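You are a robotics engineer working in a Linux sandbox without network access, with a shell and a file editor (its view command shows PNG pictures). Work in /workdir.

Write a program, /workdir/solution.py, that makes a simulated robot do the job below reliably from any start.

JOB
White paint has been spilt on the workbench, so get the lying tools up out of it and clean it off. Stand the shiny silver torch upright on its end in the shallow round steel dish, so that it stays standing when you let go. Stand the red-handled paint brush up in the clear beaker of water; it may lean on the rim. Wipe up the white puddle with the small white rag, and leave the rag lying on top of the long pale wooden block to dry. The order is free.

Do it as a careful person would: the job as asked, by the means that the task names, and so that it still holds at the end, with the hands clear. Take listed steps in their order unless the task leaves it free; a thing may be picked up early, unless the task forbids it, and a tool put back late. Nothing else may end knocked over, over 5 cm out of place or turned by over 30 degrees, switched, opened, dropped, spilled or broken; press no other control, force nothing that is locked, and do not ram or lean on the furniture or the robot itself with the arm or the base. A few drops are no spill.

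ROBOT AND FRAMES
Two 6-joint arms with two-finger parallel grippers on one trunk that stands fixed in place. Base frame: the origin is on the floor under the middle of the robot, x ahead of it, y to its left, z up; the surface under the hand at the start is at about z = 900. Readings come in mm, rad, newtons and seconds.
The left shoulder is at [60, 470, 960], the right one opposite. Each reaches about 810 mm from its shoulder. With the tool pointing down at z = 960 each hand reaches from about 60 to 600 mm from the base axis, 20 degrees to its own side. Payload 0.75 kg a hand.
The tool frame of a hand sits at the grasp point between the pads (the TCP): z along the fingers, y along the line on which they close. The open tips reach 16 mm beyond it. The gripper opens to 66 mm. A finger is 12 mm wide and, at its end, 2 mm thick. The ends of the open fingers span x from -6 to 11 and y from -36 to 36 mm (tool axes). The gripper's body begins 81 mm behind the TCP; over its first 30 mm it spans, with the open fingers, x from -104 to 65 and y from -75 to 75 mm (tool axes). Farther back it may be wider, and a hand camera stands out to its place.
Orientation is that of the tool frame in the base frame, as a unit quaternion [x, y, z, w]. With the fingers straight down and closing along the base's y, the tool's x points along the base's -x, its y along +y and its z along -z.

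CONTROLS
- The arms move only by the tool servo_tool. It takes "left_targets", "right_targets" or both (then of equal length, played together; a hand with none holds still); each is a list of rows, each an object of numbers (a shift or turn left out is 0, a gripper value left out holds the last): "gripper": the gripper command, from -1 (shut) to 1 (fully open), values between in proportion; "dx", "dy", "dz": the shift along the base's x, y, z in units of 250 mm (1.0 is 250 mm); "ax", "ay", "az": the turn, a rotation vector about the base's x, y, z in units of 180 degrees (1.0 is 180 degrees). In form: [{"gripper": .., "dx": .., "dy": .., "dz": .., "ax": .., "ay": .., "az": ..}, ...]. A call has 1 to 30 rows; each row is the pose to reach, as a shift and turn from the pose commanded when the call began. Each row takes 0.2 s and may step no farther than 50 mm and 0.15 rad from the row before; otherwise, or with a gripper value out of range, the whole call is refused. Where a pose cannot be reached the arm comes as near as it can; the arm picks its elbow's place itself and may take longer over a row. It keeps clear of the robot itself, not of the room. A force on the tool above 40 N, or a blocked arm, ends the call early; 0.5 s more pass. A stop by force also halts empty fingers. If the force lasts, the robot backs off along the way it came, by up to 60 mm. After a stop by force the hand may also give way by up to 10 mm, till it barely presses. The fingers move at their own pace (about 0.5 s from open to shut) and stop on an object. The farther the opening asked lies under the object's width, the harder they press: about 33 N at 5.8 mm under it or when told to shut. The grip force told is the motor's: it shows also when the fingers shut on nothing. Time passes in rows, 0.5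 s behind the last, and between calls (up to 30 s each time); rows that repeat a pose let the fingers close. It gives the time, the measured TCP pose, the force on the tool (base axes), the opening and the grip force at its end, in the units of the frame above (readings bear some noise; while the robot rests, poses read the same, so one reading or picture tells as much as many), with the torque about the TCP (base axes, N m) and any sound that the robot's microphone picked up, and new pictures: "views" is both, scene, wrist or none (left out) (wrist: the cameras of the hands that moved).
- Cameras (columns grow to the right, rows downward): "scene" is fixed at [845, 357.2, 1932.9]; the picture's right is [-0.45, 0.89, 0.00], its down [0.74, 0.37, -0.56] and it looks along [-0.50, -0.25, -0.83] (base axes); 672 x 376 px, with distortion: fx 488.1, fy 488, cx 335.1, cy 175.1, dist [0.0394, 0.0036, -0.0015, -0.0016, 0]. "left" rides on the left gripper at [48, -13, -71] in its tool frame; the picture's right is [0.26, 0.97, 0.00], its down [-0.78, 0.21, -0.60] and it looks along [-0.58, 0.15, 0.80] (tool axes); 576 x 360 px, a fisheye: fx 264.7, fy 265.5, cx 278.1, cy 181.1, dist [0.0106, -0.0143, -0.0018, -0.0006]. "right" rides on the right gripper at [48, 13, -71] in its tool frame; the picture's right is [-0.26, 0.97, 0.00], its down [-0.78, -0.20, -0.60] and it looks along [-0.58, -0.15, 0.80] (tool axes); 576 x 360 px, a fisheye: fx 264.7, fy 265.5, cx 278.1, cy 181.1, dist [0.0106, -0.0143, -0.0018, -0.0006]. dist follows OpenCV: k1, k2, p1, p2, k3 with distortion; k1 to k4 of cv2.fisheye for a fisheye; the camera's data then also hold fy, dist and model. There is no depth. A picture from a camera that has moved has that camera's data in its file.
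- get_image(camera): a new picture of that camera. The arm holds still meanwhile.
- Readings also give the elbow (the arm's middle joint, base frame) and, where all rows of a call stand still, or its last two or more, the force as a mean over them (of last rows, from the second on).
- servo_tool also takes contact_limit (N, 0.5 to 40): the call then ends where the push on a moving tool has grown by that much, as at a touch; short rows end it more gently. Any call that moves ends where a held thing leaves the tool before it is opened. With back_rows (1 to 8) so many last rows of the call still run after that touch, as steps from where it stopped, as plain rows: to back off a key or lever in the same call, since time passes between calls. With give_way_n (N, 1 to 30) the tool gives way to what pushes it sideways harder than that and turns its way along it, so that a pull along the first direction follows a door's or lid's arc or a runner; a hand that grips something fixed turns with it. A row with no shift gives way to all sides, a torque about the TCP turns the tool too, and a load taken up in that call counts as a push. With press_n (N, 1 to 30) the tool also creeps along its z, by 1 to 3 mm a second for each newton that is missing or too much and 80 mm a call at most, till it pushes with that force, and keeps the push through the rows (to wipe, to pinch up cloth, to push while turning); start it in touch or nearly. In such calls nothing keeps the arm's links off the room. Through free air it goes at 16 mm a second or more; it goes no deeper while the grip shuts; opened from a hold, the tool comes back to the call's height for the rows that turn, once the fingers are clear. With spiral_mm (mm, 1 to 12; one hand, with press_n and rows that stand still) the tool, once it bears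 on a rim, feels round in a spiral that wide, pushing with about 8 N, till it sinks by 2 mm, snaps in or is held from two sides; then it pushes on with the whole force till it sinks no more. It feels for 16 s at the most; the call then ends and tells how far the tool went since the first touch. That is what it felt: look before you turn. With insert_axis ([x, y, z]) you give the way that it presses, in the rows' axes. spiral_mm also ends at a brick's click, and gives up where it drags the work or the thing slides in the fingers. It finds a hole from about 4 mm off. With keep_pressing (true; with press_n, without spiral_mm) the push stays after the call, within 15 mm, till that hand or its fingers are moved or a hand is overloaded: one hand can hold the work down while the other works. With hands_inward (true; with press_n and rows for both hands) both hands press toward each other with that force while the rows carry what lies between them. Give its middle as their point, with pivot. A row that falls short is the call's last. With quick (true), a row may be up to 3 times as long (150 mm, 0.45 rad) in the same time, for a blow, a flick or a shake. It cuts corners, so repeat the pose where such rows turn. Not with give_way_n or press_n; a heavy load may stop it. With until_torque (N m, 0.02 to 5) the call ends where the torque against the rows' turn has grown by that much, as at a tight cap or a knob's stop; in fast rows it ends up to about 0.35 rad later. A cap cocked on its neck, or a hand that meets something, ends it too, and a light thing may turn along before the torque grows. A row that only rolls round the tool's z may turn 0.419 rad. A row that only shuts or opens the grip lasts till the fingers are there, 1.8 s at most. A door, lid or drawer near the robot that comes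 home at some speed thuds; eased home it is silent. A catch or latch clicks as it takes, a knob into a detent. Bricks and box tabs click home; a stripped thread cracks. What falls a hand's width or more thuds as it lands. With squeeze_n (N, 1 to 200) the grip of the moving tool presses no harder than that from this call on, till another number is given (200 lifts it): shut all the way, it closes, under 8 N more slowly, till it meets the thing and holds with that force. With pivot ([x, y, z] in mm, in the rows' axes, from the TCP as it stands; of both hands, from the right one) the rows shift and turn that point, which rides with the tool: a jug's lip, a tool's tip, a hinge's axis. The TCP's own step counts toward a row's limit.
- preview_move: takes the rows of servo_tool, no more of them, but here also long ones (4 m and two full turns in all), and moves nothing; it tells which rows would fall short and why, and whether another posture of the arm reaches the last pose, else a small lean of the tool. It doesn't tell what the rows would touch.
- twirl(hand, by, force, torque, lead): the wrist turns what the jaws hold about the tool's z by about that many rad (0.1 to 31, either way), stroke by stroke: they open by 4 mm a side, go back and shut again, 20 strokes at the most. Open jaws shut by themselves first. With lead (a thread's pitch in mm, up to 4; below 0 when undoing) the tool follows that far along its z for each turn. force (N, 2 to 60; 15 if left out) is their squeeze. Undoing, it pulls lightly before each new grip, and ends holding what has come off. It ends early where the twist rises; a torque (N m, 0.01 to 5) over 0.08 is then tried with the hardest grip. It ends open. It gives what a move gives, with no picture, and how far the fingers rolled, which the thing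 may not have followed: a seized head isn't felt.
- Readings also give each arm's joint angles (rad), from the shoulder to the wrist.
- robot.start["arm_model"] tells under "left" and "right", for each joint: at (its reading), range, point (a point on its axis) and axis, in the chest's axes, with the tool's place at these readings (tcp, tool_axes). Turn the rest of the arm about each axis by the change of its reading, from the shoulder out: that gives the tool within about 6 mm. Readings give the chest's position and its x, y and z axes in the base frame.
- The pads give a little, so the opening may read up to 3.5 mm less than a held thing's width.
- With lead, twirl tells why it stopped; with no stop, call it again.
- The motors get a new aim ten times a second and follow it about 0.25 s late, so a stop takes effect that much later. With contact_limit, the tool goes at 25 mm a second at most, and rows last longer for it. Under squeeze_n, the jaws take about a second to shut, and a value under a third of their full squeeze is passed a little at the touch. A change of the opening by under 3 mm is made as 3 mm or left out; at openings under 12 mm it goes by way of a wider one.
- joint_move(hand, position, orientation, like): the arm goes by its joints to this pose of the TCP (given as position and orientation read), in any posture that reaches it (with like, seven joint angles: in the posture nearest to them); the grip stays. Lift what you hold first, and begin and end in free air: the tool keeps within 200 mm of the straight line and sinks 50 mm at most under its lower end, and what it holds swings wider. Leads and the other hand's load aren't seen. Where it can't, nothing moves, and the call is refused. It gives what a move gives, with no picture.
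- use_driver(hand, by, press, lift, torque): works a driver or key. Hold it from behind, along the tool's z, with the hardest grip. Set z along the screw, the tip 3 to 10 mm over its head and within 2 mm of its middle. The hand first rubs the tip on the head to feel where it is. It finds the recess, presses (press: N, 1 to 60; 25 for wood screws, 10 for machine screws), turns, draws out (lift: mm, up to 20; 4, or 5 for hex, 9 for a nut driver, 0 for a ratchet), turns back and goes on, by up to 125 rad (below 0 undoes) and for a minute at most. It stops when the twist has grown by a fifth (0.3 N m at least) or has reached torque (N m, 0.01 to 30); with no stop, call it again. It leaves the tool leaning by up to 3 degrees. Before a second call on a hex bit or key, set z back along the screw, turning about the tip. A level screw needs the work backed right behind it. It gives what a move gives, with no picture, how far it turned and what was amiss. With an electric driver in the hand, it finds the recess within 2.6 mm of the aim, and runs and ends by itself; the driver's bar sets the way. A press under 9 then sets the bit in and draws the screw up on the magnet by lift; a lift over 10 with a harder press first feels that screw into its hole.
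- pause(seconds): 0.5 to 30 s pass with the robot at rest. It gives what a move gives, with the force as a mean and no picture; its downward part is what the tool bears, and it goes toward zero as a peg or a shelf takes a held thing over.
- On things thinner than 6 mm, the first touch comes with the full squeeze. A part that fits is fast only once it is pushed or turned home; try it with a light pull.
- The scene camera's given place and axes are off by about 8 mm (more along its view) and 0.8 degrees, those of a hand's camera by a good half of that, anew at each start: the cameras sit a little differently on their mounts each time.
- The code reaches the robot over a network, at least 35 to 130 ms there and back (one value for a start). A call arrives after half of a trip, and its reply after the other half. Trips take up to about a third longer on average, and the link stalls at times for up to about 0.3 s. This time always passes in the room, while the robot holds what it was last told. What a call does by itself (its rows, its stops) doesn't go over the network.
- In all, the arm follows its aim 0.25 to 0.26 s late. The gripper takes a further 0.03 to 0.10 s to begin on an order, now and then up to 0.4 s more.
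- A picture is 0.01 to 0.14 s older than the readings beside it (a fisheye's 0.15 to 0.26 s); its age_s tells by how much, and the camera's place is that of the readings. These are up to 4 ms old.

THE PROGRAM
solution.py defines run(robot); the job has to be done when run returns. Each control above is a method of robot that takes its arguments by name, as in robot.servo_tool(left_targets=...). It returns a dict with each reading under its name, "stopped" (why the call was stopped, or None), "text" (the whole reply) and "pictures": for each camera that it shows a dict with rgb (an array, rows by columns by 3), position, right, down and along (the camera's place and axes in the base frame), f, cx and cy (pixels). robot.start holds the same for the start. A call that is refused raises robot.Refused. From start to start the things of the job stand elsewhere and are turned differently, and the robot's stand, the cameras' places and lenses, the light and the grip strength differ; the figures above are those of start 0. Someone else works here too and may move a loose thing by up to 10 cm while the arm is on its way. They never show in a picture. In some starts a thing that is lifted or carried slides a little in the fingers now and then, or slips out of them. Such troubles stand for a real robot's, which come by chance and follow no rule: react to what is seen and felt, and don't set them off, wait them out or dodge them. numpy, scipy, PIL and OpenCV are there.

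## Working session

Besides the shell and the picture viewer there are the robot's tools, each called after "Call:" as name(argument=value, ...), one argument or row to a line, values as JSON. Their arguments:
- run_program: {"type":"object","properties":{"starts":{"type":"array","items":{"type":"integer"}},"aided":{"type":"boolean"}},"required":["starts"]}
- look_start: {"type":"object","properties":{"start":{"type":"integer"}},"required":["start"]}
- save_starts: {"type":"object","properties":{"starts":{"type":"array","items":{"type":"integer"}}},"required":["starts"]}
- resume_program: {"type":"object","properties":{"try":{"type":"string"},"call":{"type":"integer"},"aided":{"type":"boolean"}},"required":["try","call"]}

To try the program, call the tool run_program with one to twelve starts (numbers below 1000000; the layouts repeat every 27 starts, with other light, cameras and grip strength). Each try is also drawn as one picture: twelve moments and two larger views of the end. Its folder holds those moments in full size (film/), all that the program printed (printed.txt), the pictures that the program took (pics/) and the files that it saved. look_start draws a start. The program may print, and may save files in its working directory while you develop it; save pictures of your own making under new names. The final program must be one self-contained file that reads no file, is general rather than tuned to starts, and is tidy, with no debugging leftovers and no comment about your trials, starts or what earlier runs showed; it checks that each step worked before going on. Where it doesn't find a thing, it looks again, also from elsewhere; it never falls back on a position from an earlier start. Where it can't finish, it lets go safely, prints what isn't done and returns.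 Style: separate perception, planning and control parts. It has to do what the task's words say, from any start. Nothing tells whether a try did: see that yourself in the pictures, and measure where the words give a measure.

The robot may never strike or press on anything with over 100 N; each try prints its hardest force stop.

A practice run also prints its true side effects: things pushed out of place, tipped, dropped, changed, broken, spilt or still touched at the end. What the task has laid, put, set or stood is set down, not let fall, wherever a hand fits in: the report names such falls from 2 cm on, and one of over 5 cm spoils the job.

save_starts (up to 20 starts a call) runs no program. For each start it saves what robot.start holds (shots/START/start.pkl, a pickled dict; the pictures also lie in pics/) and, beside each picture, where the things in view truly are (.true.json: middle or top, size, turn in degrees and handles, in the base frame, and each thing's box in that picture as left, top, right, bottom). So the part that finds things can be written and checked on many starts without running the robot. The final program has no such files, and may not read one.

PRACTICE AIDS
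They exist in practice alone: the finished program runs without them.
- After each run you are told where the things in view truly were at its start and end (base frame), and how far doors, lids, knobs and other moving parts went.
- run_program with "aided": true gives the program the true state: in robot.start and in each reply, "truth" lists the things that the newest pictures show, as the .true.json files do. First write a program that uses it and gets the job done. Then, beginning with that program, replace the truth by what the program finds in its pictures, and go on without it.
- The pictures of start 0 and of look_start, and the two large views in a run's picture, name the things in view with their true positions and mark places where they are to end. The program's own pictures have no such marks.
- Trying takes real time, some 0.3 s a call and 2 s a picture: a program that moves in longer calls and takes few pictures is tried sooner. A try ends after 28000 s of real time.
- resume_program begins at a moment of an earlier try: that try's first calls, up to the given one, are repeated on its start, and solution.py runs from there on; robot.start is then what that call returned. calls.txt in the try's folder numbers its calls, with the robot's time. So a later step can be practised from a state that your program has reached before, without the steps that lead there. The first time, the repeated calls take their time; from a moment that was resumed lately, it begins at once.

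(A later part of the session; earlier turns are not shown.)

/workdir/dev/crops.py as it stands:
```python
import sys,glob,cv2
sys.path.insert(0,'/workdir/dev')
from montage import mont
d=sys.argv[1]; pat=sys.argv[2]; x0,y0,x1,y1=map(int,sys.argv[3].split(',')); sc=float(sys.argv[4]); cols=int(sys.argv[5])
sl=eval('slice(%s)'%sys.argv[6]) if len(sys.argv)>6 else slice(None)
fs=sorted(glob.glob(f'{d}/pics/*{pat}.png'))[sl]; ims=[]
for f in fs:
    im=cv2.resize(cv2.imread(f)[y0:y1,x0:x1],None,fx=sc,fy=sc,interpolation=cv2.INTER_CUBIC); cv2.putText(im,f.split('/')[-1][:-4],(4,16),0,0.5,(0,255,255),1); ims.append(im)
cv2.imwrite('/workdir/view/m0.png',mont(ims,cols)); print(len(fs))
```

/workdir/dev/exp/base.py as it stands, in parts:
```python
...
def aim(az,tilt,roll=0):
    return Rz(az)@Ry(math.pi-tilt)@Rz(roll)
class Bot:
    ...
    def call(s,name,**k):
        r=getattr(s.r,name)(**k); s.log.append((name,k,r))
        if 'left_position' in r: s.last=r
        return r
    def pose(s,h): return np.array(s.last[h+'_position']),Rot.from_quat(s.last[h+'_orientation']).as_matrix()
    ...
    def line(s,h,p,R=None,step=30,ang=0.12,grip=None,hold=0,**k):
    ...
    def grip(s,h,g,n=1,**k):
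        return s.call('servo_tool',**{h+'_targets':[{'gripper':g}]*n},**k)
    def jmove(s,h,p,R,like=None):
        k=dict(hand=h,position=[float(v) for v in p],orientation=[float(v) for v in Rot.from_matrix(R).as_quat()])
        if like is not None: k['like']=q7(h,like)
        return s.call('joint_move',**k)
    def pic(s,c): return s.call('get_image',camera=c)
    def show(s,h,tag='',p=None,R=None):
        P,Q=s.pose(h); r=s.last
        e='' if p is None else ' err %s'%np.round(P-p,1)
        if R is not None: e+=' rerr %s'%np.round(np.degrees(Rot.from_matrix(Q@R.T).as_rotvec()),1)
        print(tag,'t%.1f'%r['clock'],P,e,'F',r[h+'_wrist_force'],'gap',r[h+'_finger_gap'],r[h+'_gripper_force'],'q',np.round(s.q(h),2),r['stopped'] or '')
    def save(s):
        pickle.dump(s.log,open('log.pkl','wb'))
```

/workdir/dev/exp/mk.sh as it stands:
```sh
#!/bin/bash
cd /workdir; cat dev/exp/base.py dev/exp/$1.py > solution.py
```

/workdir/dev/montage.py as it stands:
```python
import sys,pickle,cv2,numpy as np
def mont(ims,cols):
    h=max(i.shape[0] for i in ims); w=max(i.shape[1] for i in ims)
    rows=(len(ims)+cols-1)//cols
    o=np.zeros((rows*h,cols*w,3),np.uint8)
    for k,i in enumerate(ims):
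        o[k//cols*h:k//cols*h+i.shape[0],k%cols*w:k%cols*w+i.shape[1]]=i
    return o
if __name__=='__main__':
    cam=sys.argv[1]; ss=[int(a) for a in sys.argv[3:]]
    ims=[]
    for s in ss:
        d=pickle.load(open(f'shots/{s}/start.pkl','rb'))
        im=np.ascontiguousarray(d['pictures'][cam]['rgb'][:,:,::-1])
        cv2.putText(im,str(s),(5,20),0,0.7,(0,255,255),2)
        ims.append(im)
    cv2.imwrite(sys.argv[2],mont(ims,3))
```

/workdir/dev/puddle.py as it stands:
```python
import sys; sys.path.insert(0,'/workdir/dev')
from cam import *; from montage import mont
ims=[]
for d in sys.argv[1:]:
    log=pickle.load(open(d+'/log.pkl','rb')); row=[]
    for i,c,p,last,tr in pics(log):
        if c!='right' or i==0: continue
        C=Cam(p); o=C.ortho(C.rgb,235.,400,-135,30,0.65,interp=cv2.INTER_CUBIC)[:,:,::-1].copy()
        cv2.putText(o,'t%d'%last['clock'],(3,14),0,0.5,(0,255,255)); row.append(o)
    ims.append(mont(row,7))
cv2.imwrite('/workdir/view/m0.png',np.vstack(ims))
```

Call:
run_program(
  starts=[29,56],
  aided=true,
)

```text
start 29: the program ran to its end; ended at 188 s after 79 calls; force stops 0; side effects: rag is still touched; picture: runs/011_start29/film.png
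truly, at the start (base frame, mm): torch middle [314.0, 272.0, 922.0], turned 82.0 degrees; steel parts dish middle [495.0, 85.0, 921.0], turned 176.0 degrees; paint brush middle [362.0, -384.0, 908.0], turned 130.0 degrees; water beaker middle [456.0, -91.0, 960.0], turned 92.0 degrees; white rag middle [495.0, 241.0, 903.0], its own corners [[442.0, 257.0, 903.0], [514.0, 193.0, 903.0], [547.0, 223.0, 903.0], [475.0, 287.0, 903.0]], 100% lying open; maple offcut middle [302.0, 467.0, 910.0], turned -59.0 degrees; sanding block middle [528.0, -539.0, 910.0], turned -42.0 degrees; inner neck holder bar middle [159.0, -807.0, 1020.0], turned to -0.0 degrees (shut 0.0, open 110.0); guitar neck middle [104.0, -771.0, 992.0], turned -21.0 degrees; black meter plug middle [597.0, -670.0, 967.0], turned -86.0 degrees; spare knob middle [622.0, -514.0, 912.0], turned -90.0 degrees; red meter plug middle [606.0, -688.0, 967.0], turned -86.0 degrees; high E guitar string middle [224.0, -824.0, 944.0]; B guitar string middle [200.0, -821.0, 941.0]; G guitar string middle [182.0, -815.0, 933.0]; D guitar string middle [177.0, -820.0, 930.0]
truly, at the end (base frame, mm): torch middle [314.0, 272.0, 922.0], turned 82.0 degrees; steel parts dish middle [495.0, 85.0, 921.0], turned 176.0 degrees; paint brush middle [362.0, -384.0, 908.0], turned 130.0 degrees; water beaker middle [456.0, -91.0, 960.0], turned 92.0 degrees; white rag middle [281.0, 21.0, 977.0], its own corners [[256.0, 54.0, 976.0], [266.0, 6.0, 970.0], [291.0, -25.0, 966.0], [283.0, 53.0, 955.0]], 51% lying open; maple offcut middle [302.0, 467.0, 910.0], turned -59.0 degrees; pliers middle [572.0, -120.0, 908.0], turned -98.0 degrees; sanding block middle [528.0, -539.0, 910.0], turned -42.0 degrees; cross screwdriver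 middle [680.0, -120.0, 915.0], turned -84.0 degrees; cleaner start key middle [713.0, 105.0, 940.0], slid to -0.0 (shut 0.0, open 2.0)
truly, parts that move: inner neck holder bar turns from 0 (shut) to 110 (open) degrees: -0 at the start, -0 to -0 on the way, -0 at the end; cleaner start key slides from 0 (shut) to 2 (open) mm: -0 at the start, -0 to -0 on the way, -0 at the end; buffing wheel turns from 0 (shut) to 360 (open) degrees: 0 at the start, 0 to 0 on the way, 0 at the end; cleaner lid turns from 0 (shut) to 105 (open) degrees: -0 at the start, -0 to -0 on the way, -0 at the end; buffer power key slides from 0 (shut) to 2 (open) mm: -0 at the start, -0 to -0 on the way, -0 at the end; kitchen scale tare button slides from 0 (shut) to 2 (open) mm: -0 at the start, -0 to -0 on the way, -0 at the end
shut t14.9 [486.5 236.5 920.1]  F [-8.6, 0.4, 9.1] gap 6.4 14.5 q [-0.46  0.32  1.64 -0.11  0.89  0.33] 
shut t87.0 [309.4 -53.8 922. ]  F [-1.1, 3.1, 2.8] gap 3.3 33.7 q [-1.13  0.63  1.13  0.01  1.08 -0.03] 
wiped t108.5 [303.3 -52.4 921.8]  F [-18.7, 6.9, 14.1] gap 3.3 33.7 q [-1.11  0.61  1.16 -0.07  1.06  0.09]

start 56: the program ran to its end; ended at 152 s after 75 calls; force stops 0; side effects: rag is still touched; picture: runs/011_start56/film.png
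truly, at the start (base frame, mm): torch middle [314.0, 272.0, 922.0], turned 82.0 degrees; steel parts dish middle [495.0, 85.0, 921.0], turned 176.0 degrees; paint brush middle [362.0, -384.0, 908.0], turned 130.0 degrees; water beaker middle [456.0, -91.0, 960.0], turned 92.0 degrees; white rag middle [495.0, 241.0, 903.0], its own corners [[442.0, 257.0, 903.0], [514.0, 193.0, 903.0], [547.0, 223.0, 903.0], [475.0, 287.0, 903.0]], 100% lying open; maple offcut middle [302.0, 467.0, 910.0], turned -59.0 degrees; sanding block middle [528.0, -539.0, 910.0], turned -42.0 degrees; inner neck holder bar middle [159.0, -807.0, 1020.0], turned to -0.0 degrees (shut 0.0, open 110.0); guitar neck middle [104.0, -771.0, 992.0], turned -21.0 degrees; black meter plug middle [597.0, -670.0, 967.0], turned -86.0 degrees; red meter plug middle [606.0, -688.0, 967.0], turned -86.0 degrees; high E guitar string middle [224.0, -824.0, 944.0]; B guitar string middle [200.0, -821.0, 941.0]; G guitar string middle [182.0, -815.0, 933.0]; small screwdriver middle [634.0, -624.0, 906.0], turned 4.0 degrees; D guitar string middle [177.0, -820.0, 930.0]
truly, at the end (base frame, mm): torch middle [314.0, 272.0, 922.0], turned 82.0 degrees; steel parts dish middle [495.0, 85.0, 921.0], turned 176.0 degrees; paint brush middle [362.0, -384.0, 908.0], turned 130.0 degrees; water beaker middle [456.0, -91.0, 960.0], turned 92.0 degrees; white rag middle [278.0, 15.0, 987.0], its own corners [[248.0, 38.0, 973.0], [268.0, -18.0, 973.0], [304.0, -5.0, 965.0], [280.0, 53.0, 983.0]], 61% lying open; maple offcut middle [302.0, 467.0, 910.0], turned -59.0 degrees; pliers middle [572.0, -120.0, 908.0], turned -98.0 degrees; sanding block middle [528.0, -539.0, 910.0], turned -42.0 degrees; cross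 screwdriver middle [680.0, -120.0, 915.0], turned -84.0 degrees
truly, parts that move: inner neck holder bar turns from 0 (shut) to 110 (open) degrees: -0 at the start, -0 to -0 on the way, -0 at the end; buffing wheel turns from 0 (shut) to 360 (open) degrees: 0 at the start, 0 to 0 on the way, 0 at the end; cleaner lid turns from 0 (shut) to 105 (open) degrees: -0 at the start, -0 to -0 on the way, -0 at the end; buffer power key slides from 0 (shut) to 2 (open) mm: -0 at the start, -0 to -0 on the way, -0 at the end; kitchen scale tare button slides from 0 (shut) to 2 (open) mm: -0 at the start, -0 to -0 on the way, -0 at the end
shut t10.4 [483.8 235.8 920.3]  F [0.6, -5.2, 11.1] gap 13.0 3.3 q [-0.47  0.32  1.65 -0.12  0.89  0.33] 
wiped t32.5 [302.5 -53.3 918.1]  F [-9.3, -16.4, 17.7] gap 10.8 0.1 q [-1.11  0.61  1.17 -0.08  1.04  0.09]
```

```bash
cd /workdir; python3 dev/puddle.py $(ls -d runs/* | tail -2)
```

```text
(no output)
```

View /workdir/view/m0.png

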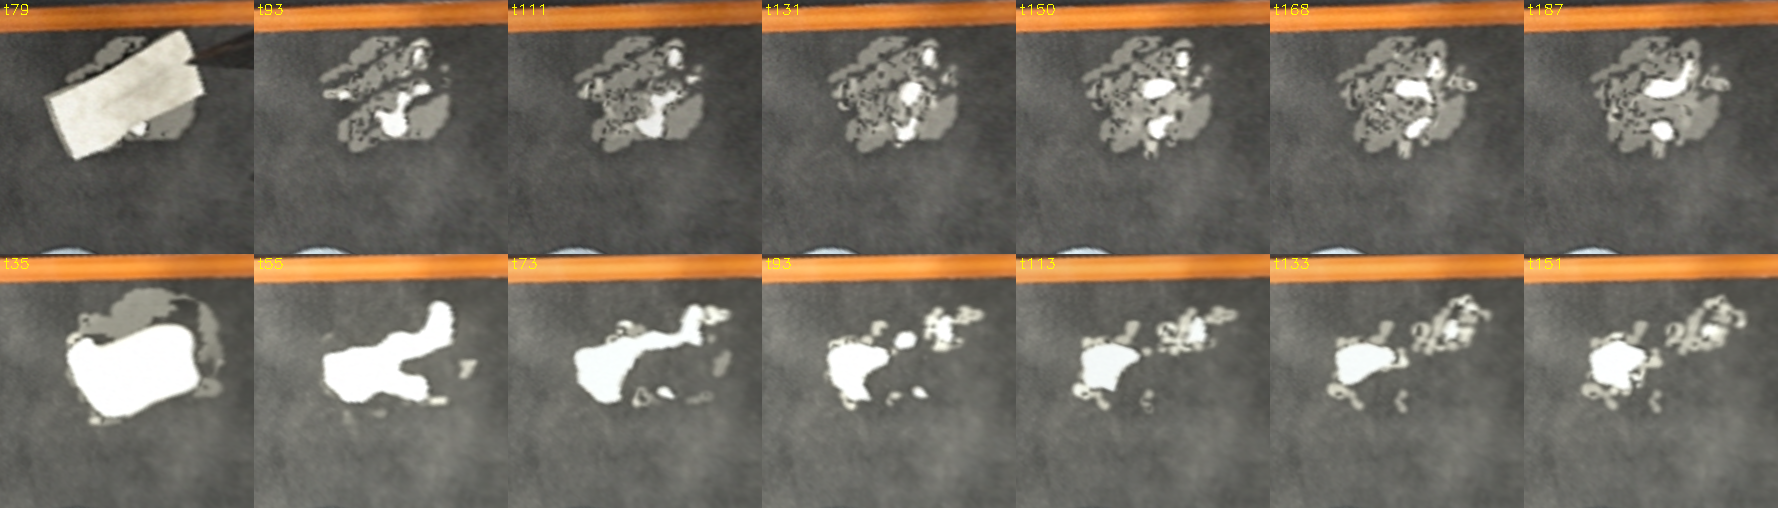

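```bash
cd /workdir
cat > dev/exp/e8.py <<'E'
def T(b,name):
    for n,k,r in b.log[::-1]:
        for t in r.get('truth') or []:
            if t['name']==name: return t
def go(b,h,p,R,**k):
    b.line(h,p,R,hold=1,**k); b.line(h,p,R)
def run(robot):
    b=Bot(robot)
    try:
        h='left'; c=np.array([495,241,903.])
        b.jmove('right',(270,-230,1040),aim(1.45,-0.1))
        def pick(c,az,g,along=0):
            R=aim(az,0.3); c=np.array([c[0]+along*math.cos(az),c[1]+along*math.sin(az),903.])-R[:,2]*16*[1,1,0]
            go(b,h,c+[0,0,100],R); go(b,h,c+[0,0,45],R)
            b.line(h,c+[0,0,14],R,step=5)
            b.grip(h,g,1); b.show(h,'shut')
            b.line(h,c+[0,0,130],R)
        pick(c,-0.726,-0.7)
        P=np.array([308,-48,916.]); az=-1.12; R=aim(az,0.3)
        u=np.array([math.cos(az),math.sin(az),0]); v=np.array([-u[1],u[0],0])
        go(b,h,P+[0,0,130]-u*60,R)
        S=P-u*62
        go(b,h,S+[0,0,30],R); b.line(h,S+[0,0,0],R,step=8); b.grip(h,0.5); b.line(h,S+[0,0,50],R); b.grip(h,1); b.line(h,S-u*90+[0,0,90],R)
        for t in (0.5,5,10,20,30,30):
            b.call('pause',seconds=t); b.pic(h); b.pic('right')
    finally: b.save()
E
dev/exp/mk.sh e8
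```

```text
(no output)
```

Call:
run_program(
  starts=[29],
  aided=true,
)

```text
start 29: the program ran to its end; ended at 124 s after 35 calls; force stops 0; side effects: rag was laid on the spill, not wiped over it; picture: runs/012_start29/film.png
truly, at the start (base frame, mm): torch middle [314.0, 272.0, 922.0], turned 82.0 degrees; steel parts dish middle [495.0, 85.0, 921.0], turned 176.0 degrees; paint brush middle [362.0, -384.0, 908.0], turned 130.0 degrees; water beaker middle [456.0, -91.0, 960.0], turned 92.0 degrees; white rag middle [495.0, 241.0, 903.0], its own corners [[442.0, 257.0, 903.0], [514.0, 193.0, 903.0], [547.0, 223.0, 903.0], [475.0, 287.0, 903.0]], 100% lying open; maple offcut middle [302.0, 467.0, 910.0], turned -59.0 degrees; sanding block middle [528.0, -539.0, 910.0], turned -42.0 degrees; inner neck holder bar middle [159.0, -807.0, 1020.0], turned to -0.0 degrees (shut 0.0, open 110.0); guitar neck middle [104.0, -771.0, 992.0], turned -21.0 degrees; black meter plug middle [597.0, -670.0, 967.0], turned -86.0 degrees; spare knob middle [622.0, -514.0, 912.0], turned -90.0 degrees; red meter plug middle [606.0, -688.0, 967.0], turned -86.0 degrees; high E guitar string middle [224.0, -824.0, 944.0]; B guitar string middle [200.0, -821.0, 941.0]; G guitar string middle [182.0, -815.0, 933.0]; D guitar string middle [177.0, -820.0, 930.0]
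truly, at the end (base frame, mm): torch middle [314.0, 272.0, 922.0], turned 82.0 degrees; steel parts dish middle [495.0, 85.0, 921.0], turned 176.0 degrees; paint brush middle [362.0, -384.0, 908.0], turned 130.0 degrees; water beaker middle [456.0, -91.0, 960.0], turned 92.0 degrees; white rag middle [284.0, 4.0, 903.0], its own corners [[242.0, 36.0, 900.0], [284.0, -46.0, 903.0], [325.0, -29.0, 903.0], [282.0, 53.0, 903.0]], 100% lying open; maple offcut middle [302.0, 467.0, 910.0], turned -59.0 degrees; pliers middle [572.0, -120.0, 908.0], turned -98.0 degrees; sanding block middle [528.0, -539.0, 910.0], turned -42.0 degrees; cross screwdriver middle [680.0, -120.0, 915.0], turned -84.0 degrees
truly, parts that move: inner neck holder bar turns from 0 (shut) to 110 (open) degrees: -0 at the start, -0 to -0 on the way, -0 at the end; cleaner start key slides from 0 (shut) to 2 (open) mm: -0 at the start, -0 to -0 on the way, -0 at the end; buffing wheel turns from 0 (shut) to 360 (open) degrees: 0 at the start, 0 to 0 on the way, 0 at the end; cleaner lid turns from 0 (shut) to 105 (open) degrees: -0 at the start, -0 to -0 on the way, -0 at the end
shut t11.0 [488.5 240.2 920.3]  F [-2.1, -0.6, 10.3] gap 13.4 0.7 q [-0.46  0.32  1.64 -0.11  0.9   0.34]
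```

```bash
cd /workdir; d=$(ls -d runs/* | tail -1); python3 dev/crops.py $d left 170,20,400,260 1.25 6 1,None; cp view/m0.png view/t0.png; python3 dev/puddle.py $d; python3 -c "
import cv2,numpy as np,sys; sys.path.insert(0,'dev'); from montage import mont
cv2.imwrite('view/m0.png',mont([cv2.imread('view/t0.png'),cv2.imread('view/m0.png')],1))"
```

```text
6
```

View /workdir/view/m0.png

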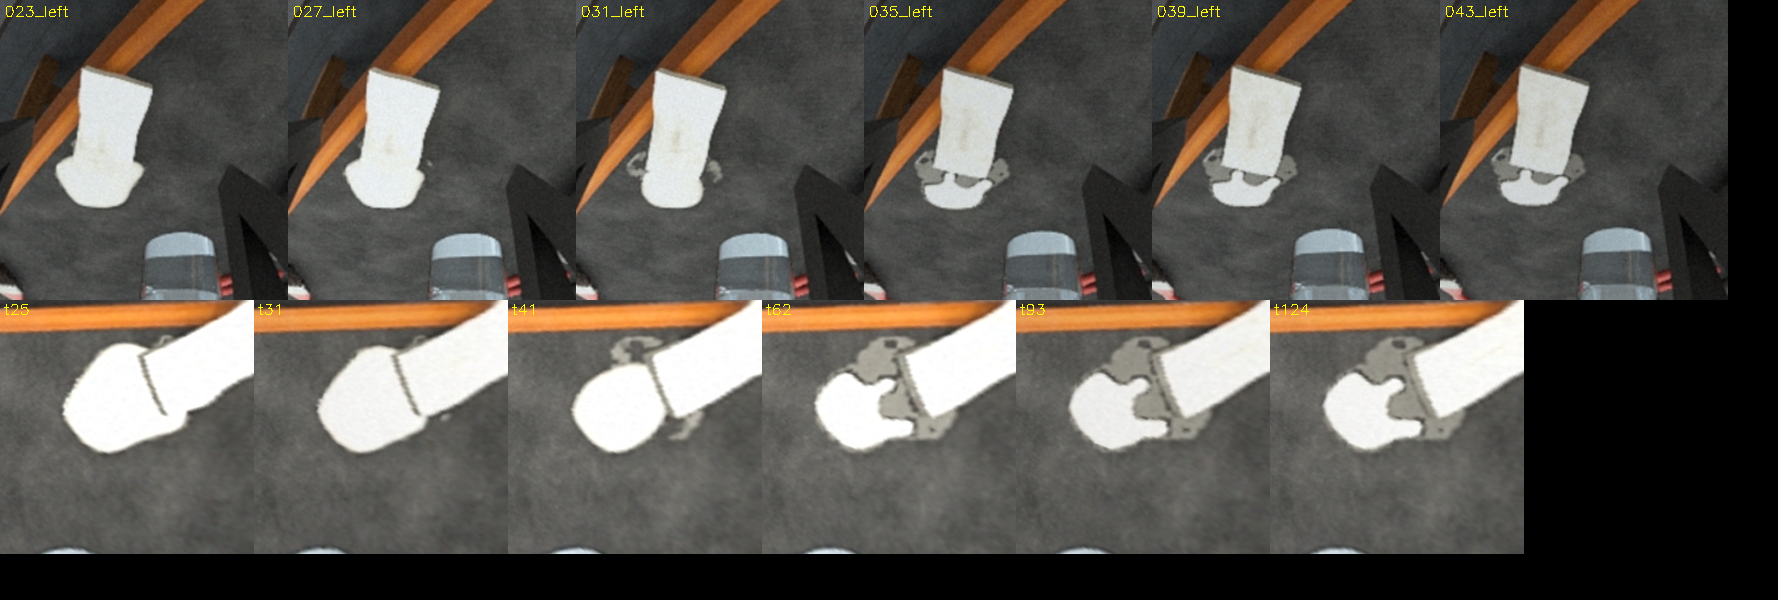

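```bash
cd /workdir; tail -3 runs/011_start56/calls.txt
cat > dev/exp/e9.py <<'E'
def T(b,name):
    for n,k,r in b.log[::-1]:
        for t in r.get('truth') or []:
            if t['name']==name: return t
def go(b,h,p,R,**k):
    b.line(h,p,R,hold=1,**k); b.line(h,p,R)
def run(robot):
    b=Bot(robot); b.call('pause',seconds=0.5)
    try:
        h='left'
        def pick(c,az,g,along=0):
            R=aim(az,0.3); c=np.array([c[0]+along*math.cos(az),c[1]+along*math.sin(az),903.])-R[:,2]*16*[1,1,0]
            go(b,h,c+[0,0,100],R); go(b,h,c+[0,0,45],R)
            b.line(h,c+[0,0,14],R,step=5)
            b.grip(h,g,1); b.show(h,'shut')
            b.line(h,c+[0,0,130],R)
        P=np.array([308,-48,916.]); az=-1.12; R=aim(az,0.3)
        u=np.array([math.cos(az),math.sin(az),0]); v=np.array([-u[1],u[0],0])
        def look():
            b.line(h,b.pose(h)[0]+[0,0,30],R); b.line(h,P+[0,0,100]-u*80,R); b.call('pause',seconds=0.5); b.pic('right')
        S=P+[6,-34,0]
        for d in (-25,0):
            go(b,h,S+u*d+[0,0,30],R); b.line(h,S+u*d+[0,0,-3],R,step=8); b.call('pause',seconds=30); b.pic('right'); look()
        go(b,h,S+[0,0,30],R); b.line(h,S+[0,0,0],R,step=8); b.grip(h,0.5); b.line(h,S+[0,0,50],R); b.grip(h,1)
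        b.call('pause',seconds=30); b.call('pause',seconds=30); b.pic('right')
        t=T(b,'white rag'); k=np.array(t['own_corners']); d=k[1]+k[2]-k[0]-k[3]
        pick(t['centre'],math.atan2(d[1],d[0]),-0.6); look()
    finally: b.save()
E
dev/exp/mk.sh e9
```

```text
73 150.7 s servo_tool
74 151.7 s pause
75 151.8 s get_image
```

Call:
resume_program(
  try="011_start56",
  call=74,
  aided=true,
)

```text
start 56: the program ran to its end; ended at 308 s after 39 calls; force stops 4, the hardest at 40 N; side effects: rag is still touched; picture: runs/013_start56/film.png
truly, at the start (base frame, mm): torch middle [314.0, 272.0, 922.0], turned 82.0 degrees; steel parts dish middle [495.0, 85.0, 921.0], turned 176.0 degrees; paint brush middle [362.0, -384.0, 908.0], turned 130.0 degrees; water beaker middle [456.0, -91.0, 960.0], turned 92.0 degrees; white rag middle [495.0, 241.0, 903.0], its own corners [[442.0, 257.0, 903.0], [514.0, 193.0, 903.0], [547.0, 223.0, 903.0], [475.0, 287.0, 903.0]], 100% lying open; maple offcut middle [302.0, 467.0, 910.0], turned -59.0 degrees; sanding block middle [528.0, -539.0, 910.0], turned -42.0 degrees; inner neck holder bar middle [159.0, -807.0, 1020.0], turned to -0.0 degrees (shut 0.0, open 110.0); guitar neck middle [104.0, -771.0, 992.0], turned -21.0 degrees; black meter plug middle [597.0, -670.0, 967.0], turned -86.0 degrees; red meter plug middle [606.0, -688.0, 967.0], turned -86.0 degrees; high E guitar string middle [224.0, -824.0, 944.0]; B guitar string middle [200.0, -821.0, 941.0]; G guitar string middle [182.0, -815.0, 933.0]; small screwdriver middle [634.0, -624.0, 906.0], turned 4.0 degrees; D guitar string middle [177.0, -820.0, 930.0]
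truly, at the end (base frame, mm): torch middle [314.0, 272.0, 922.0], turned 82.0 degrees; steel parts dish middle [495.0, 85.0, 921.0], turned 176.0 degrees; paint brush middle [362.0, -384.0, 908.0], turned 130.0 degrees; water beaker middle [456.0, -91.0, 960.0], turned 92.0 degrees; white rag middle [310.0, -65.0, 970.0], its own corners [[275.0, -46.0, 968.0], [301.0, -91.0, 947.0], [335.0, -69.0, 946.0], [312.0, -30.0, 968.0]], 51% lying open; maple offcut middle [302.0, 467.0, 910.0], turned -59.0 degrees; pliers middle [572.0, -120.0, 908.0], turned -98.0 degrees; cross screwdriver middle [680.0, -120.0, 915.0], turned -84.0 degrees; sanding block middle [528.0, -539.0, 910.0], turned -42.0 degrees
truly, parts that move: inner neck holder bar turns from 0 (shut) to 110 (open) degrees: -0 at the start, -0 to -0 on the way, -0 at the end; buffing wheel turns from 0 (shut) to 360 (open) degrees: 0 at the start, 0 to 0 on the way, 0 at the end; cleaner lid turns from 0 (shut) to 105 (open) degrees: -0 at the start, -0 to -0 on the way, -0 at the end; kitchen scale tare button slides from 0 (shut) to 2 (open) mm: -0 at the start, -0 to -0 on the way, -0 at the end
shut t303.7 [316.2 -86.  922.8]  F [5.4, -14.2, 0.2] gap 13.6 0.2 q [-1.13  0.77  0.88 -0.03  1.18  0.11]
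```

```bash
cd /workdir; d=$(ls -d runs/* | tail -1); python3 dev/puddle.py $d
```

```text
(no output)
```

View /workdir/view/m0.png

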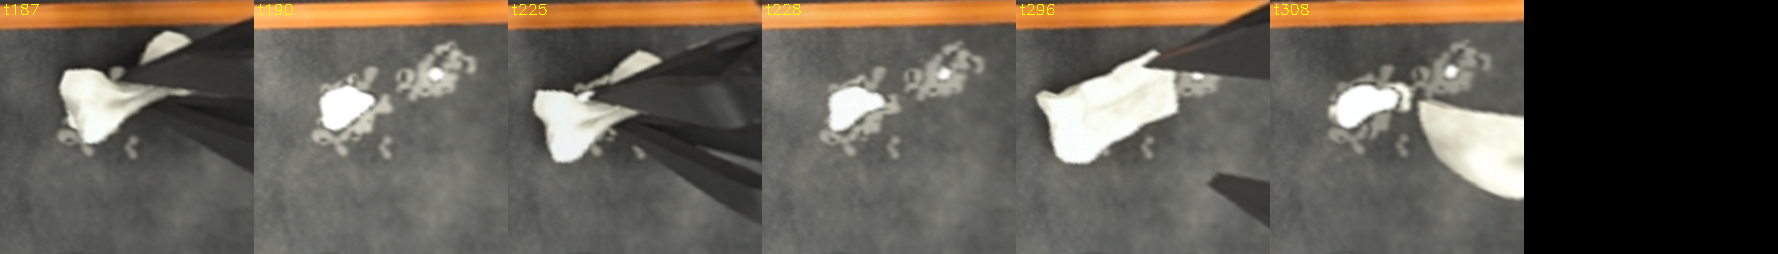

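```bash
cd /workdir
python3 - <<'E'
import pickle
log=pickle.load(open('runs/013_start56/log.pkl','rb'))
for i,(n,k,r) in enumerate(log):
    if r.get('stopped'): print(i,n,r['left_position'],r['left_wrist_force'],r['left_joint angles'],r['stopped'][:70])
E
cat > dev/exp/e9.py <<'E'
def go(b,h,p,R,**k):
    b.line(h,p,R,hold=1,**k); b.line(h,p,R)
def run(robot):
    b=Bot(robot); b.call('pause',seconds=0.5)
    try:
        h='left'
        P=np.array([308,-48,916.]); az=-1.12; R=aim(az,0.45)
        u=np.array([math.cos(az),math.sin(az),0]); v=np.array([-u[1],u[0],0])
        def look():
            b.line(h,b.pose(h)[0]+[0,0,30],R); b.line(h,P+[0,0,100]-u*90,R); b.call('pause',seconds=0.5); b.pic('right')
        W=np.array([365,-10,965.])
        for k in range(2):
            go(b,h,W,R); b.grip(h,-1,1,squeeze_n=200); b.show(h,'wring'); b.call('pause',seconds=15); b.grip(h,-1,1); b.show(h,'wring'); b.pic('right'); b.grip(h,-0.68); look()
            S=P+[6,-34,0]-u*25
            go(b,h,S+[0,0,30],R); b.line(h,S+[0,0,-1],R,step=8); b.call('pause',seconds=15); look()
    finally: b.save()
E
dev/exp/mk.sh e9
```

```text
29 servo_tool [313.4, -84.3, 963.6] [16.5, -33.8, 5.3] [1.136, 0.857, 0.0, 0.559, 0.016, 1.487, -0.068] stopped in row 3 (left hand): the force on the tool passed its limit a
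30 servo_tool [313.6, -83.4, 961.8] [3.9, -8.0, 3.7] [1.136, 0.853, 0.0, 0.572, 0.016, 1.48, -0.068] stopped in row 1 (left hand): the force on the tool passed its limit a
35 servo_tool [316.3, -86.7, 978.4] [14.9, -31.3, 5.2] [1.131, 0.862, 0.0, 0.504, 0.026, 1.51, -0.117] stopped in row 4 (left hand): the force on the tool passed its limit a
37 servo_tool [308.8, -63.8, 996.3] [-11.0, 23.9, -9.0] [1.138, 0.703, 0.0, 0.737, -0.009, 1.438, 0.021] stopped in row 3 (left hand): the force on the tool passed its limit a
```

Call:
resume_program(
  try="011_start56",
  call=74,
  aided=true,
)

```text
start 56: the program ran to its end; ended at 253 s after 39 calls; force stops 0; side effects: rag is still touched; picture: runs/014_start56/film.png
truly, at the start (base frame, mm): torch middle [314.0, 272.0, 922.0], turned 82.0 degrees; steel parts dish middle [495.0, 85.0, 921.0], turned 176.0 degrees; paint brush middle [362.0, -384.0, 908.0], turned 130.0 degrees; water beaker middle [456.0, -91.0, 960.0], turned 92.0 degrees; white rag middle [495.0, 241.0, 903.0], its own corners [[442.0, 257.0, 903.0], [514.0, 193.0, 903.0], [547.0, 223.0, 903.0], [475.0, 287.0, 903.0]], 100% lying open; maple offcut middle [302.0, 467.0, 910.0], turned -59.0 degrees; sanding block middle [528.0, -539.0, 910.0], turned -42.0 degrees; inner neck holder bar middle [159.0, -807.0, 1020.0], turned to -0.0 degrees (shut 0.0, open 110.0); guitar neck middle [104.0, -771.0, 992.0], turned -21.0 degrees; black meter plug middle [597.0, -670.0, 967.0], turned -86.0 degrees; red meter plug middle [606.0, -688.0, 967.0], turned -86.0 degrees; high E guitar string middle [224.0, -824.0, 944.0]; B guitar string middle [200.0, -821.0, 941.0]; G guitar string middle [182.0, -815.0, 933.0];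 small screwdriver middle [634.0, -624.0, 906.0], turned 4.0 degrees; D guitar string middle [177.0, -820.0, 930.0]
truly, at the end (base frame, mm): torch middle [314.0, 272.0, 922.0], turned 82.0 degrees; steel parts dish middle [495.0, 85.0, 921.0], turned 176.0 degrees; paint brush middle [362.0, -384.0, 908.0], turned 130.0 degrees; water beaker middle [456.0, -91.0, 960.0], turned 92.0 degrees; white rag middle [273.0, 22.0, 1000.0], its own corners [[243.0, 48.0, 985.0], [259.0, -6.0, 990.0], [298.0, 2.0, 984.0], [278.0, 58.0, 992.0]], 54% lying open; maple offcut middle [302.0, 467.0, 910.0], turned -59.0 degrees; pliers middle [572.0, -120.0, 908.0], turned -98.0 degrees; sanding block middle [528.0, -539.0, 910.0], turned -42.0 degrees; cross screwdriver middle [680.0, -120.0, 915.0], turned -84.0 degrees
truly, parts that move: inner neck holder bar turns from 0 (shut) to 110 (open) degrees: -0 at the start, -0 to -0 on the way, -0 at the end; cleaner start key slides from 0 (shut) to 2 (open) mm: -0 at the start, -0 to -0 on the way, -0 at the end; kitchen scale tare button slides from 0 (shut) to 2 (open) mm: -0 at the start, -0 to -0 on the way, -0 at the end
wring t160.7 [367.1 -11.6 966.8]  F [-7.4, 9.8, -0.4] gap 7.1 10.4 q [-0.98  0.47  1.28 -0.08  0.94  0.17] 
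wring t177.0 [368.1 -11.6 965.4]  F [-3.3, 2.9, 0.7] gap 7.1 9.8 q [-0.98  0.48  1.28 -0.08  0.94  0.18] 
wring t209.8 [368.3  -9.7 966.3]  F [-11.5, 18.5, 0.3] gap 6.5 16.3 q [-0.98  0.46  1.3  -0.07  0.93  0.17] 
wring t226.1 [368.1 -11.  966.2]  F [-3.7, 5.2, -0.4] gap 6.5 16.5 q [-0.98  0.47  1.29 -0.07  0.93  0.17]
```

```bash
cd /workdir; d=$(ls -d runs/* | tail -1); python3 dev/puddle.py $d
```

```text
(no output)
```

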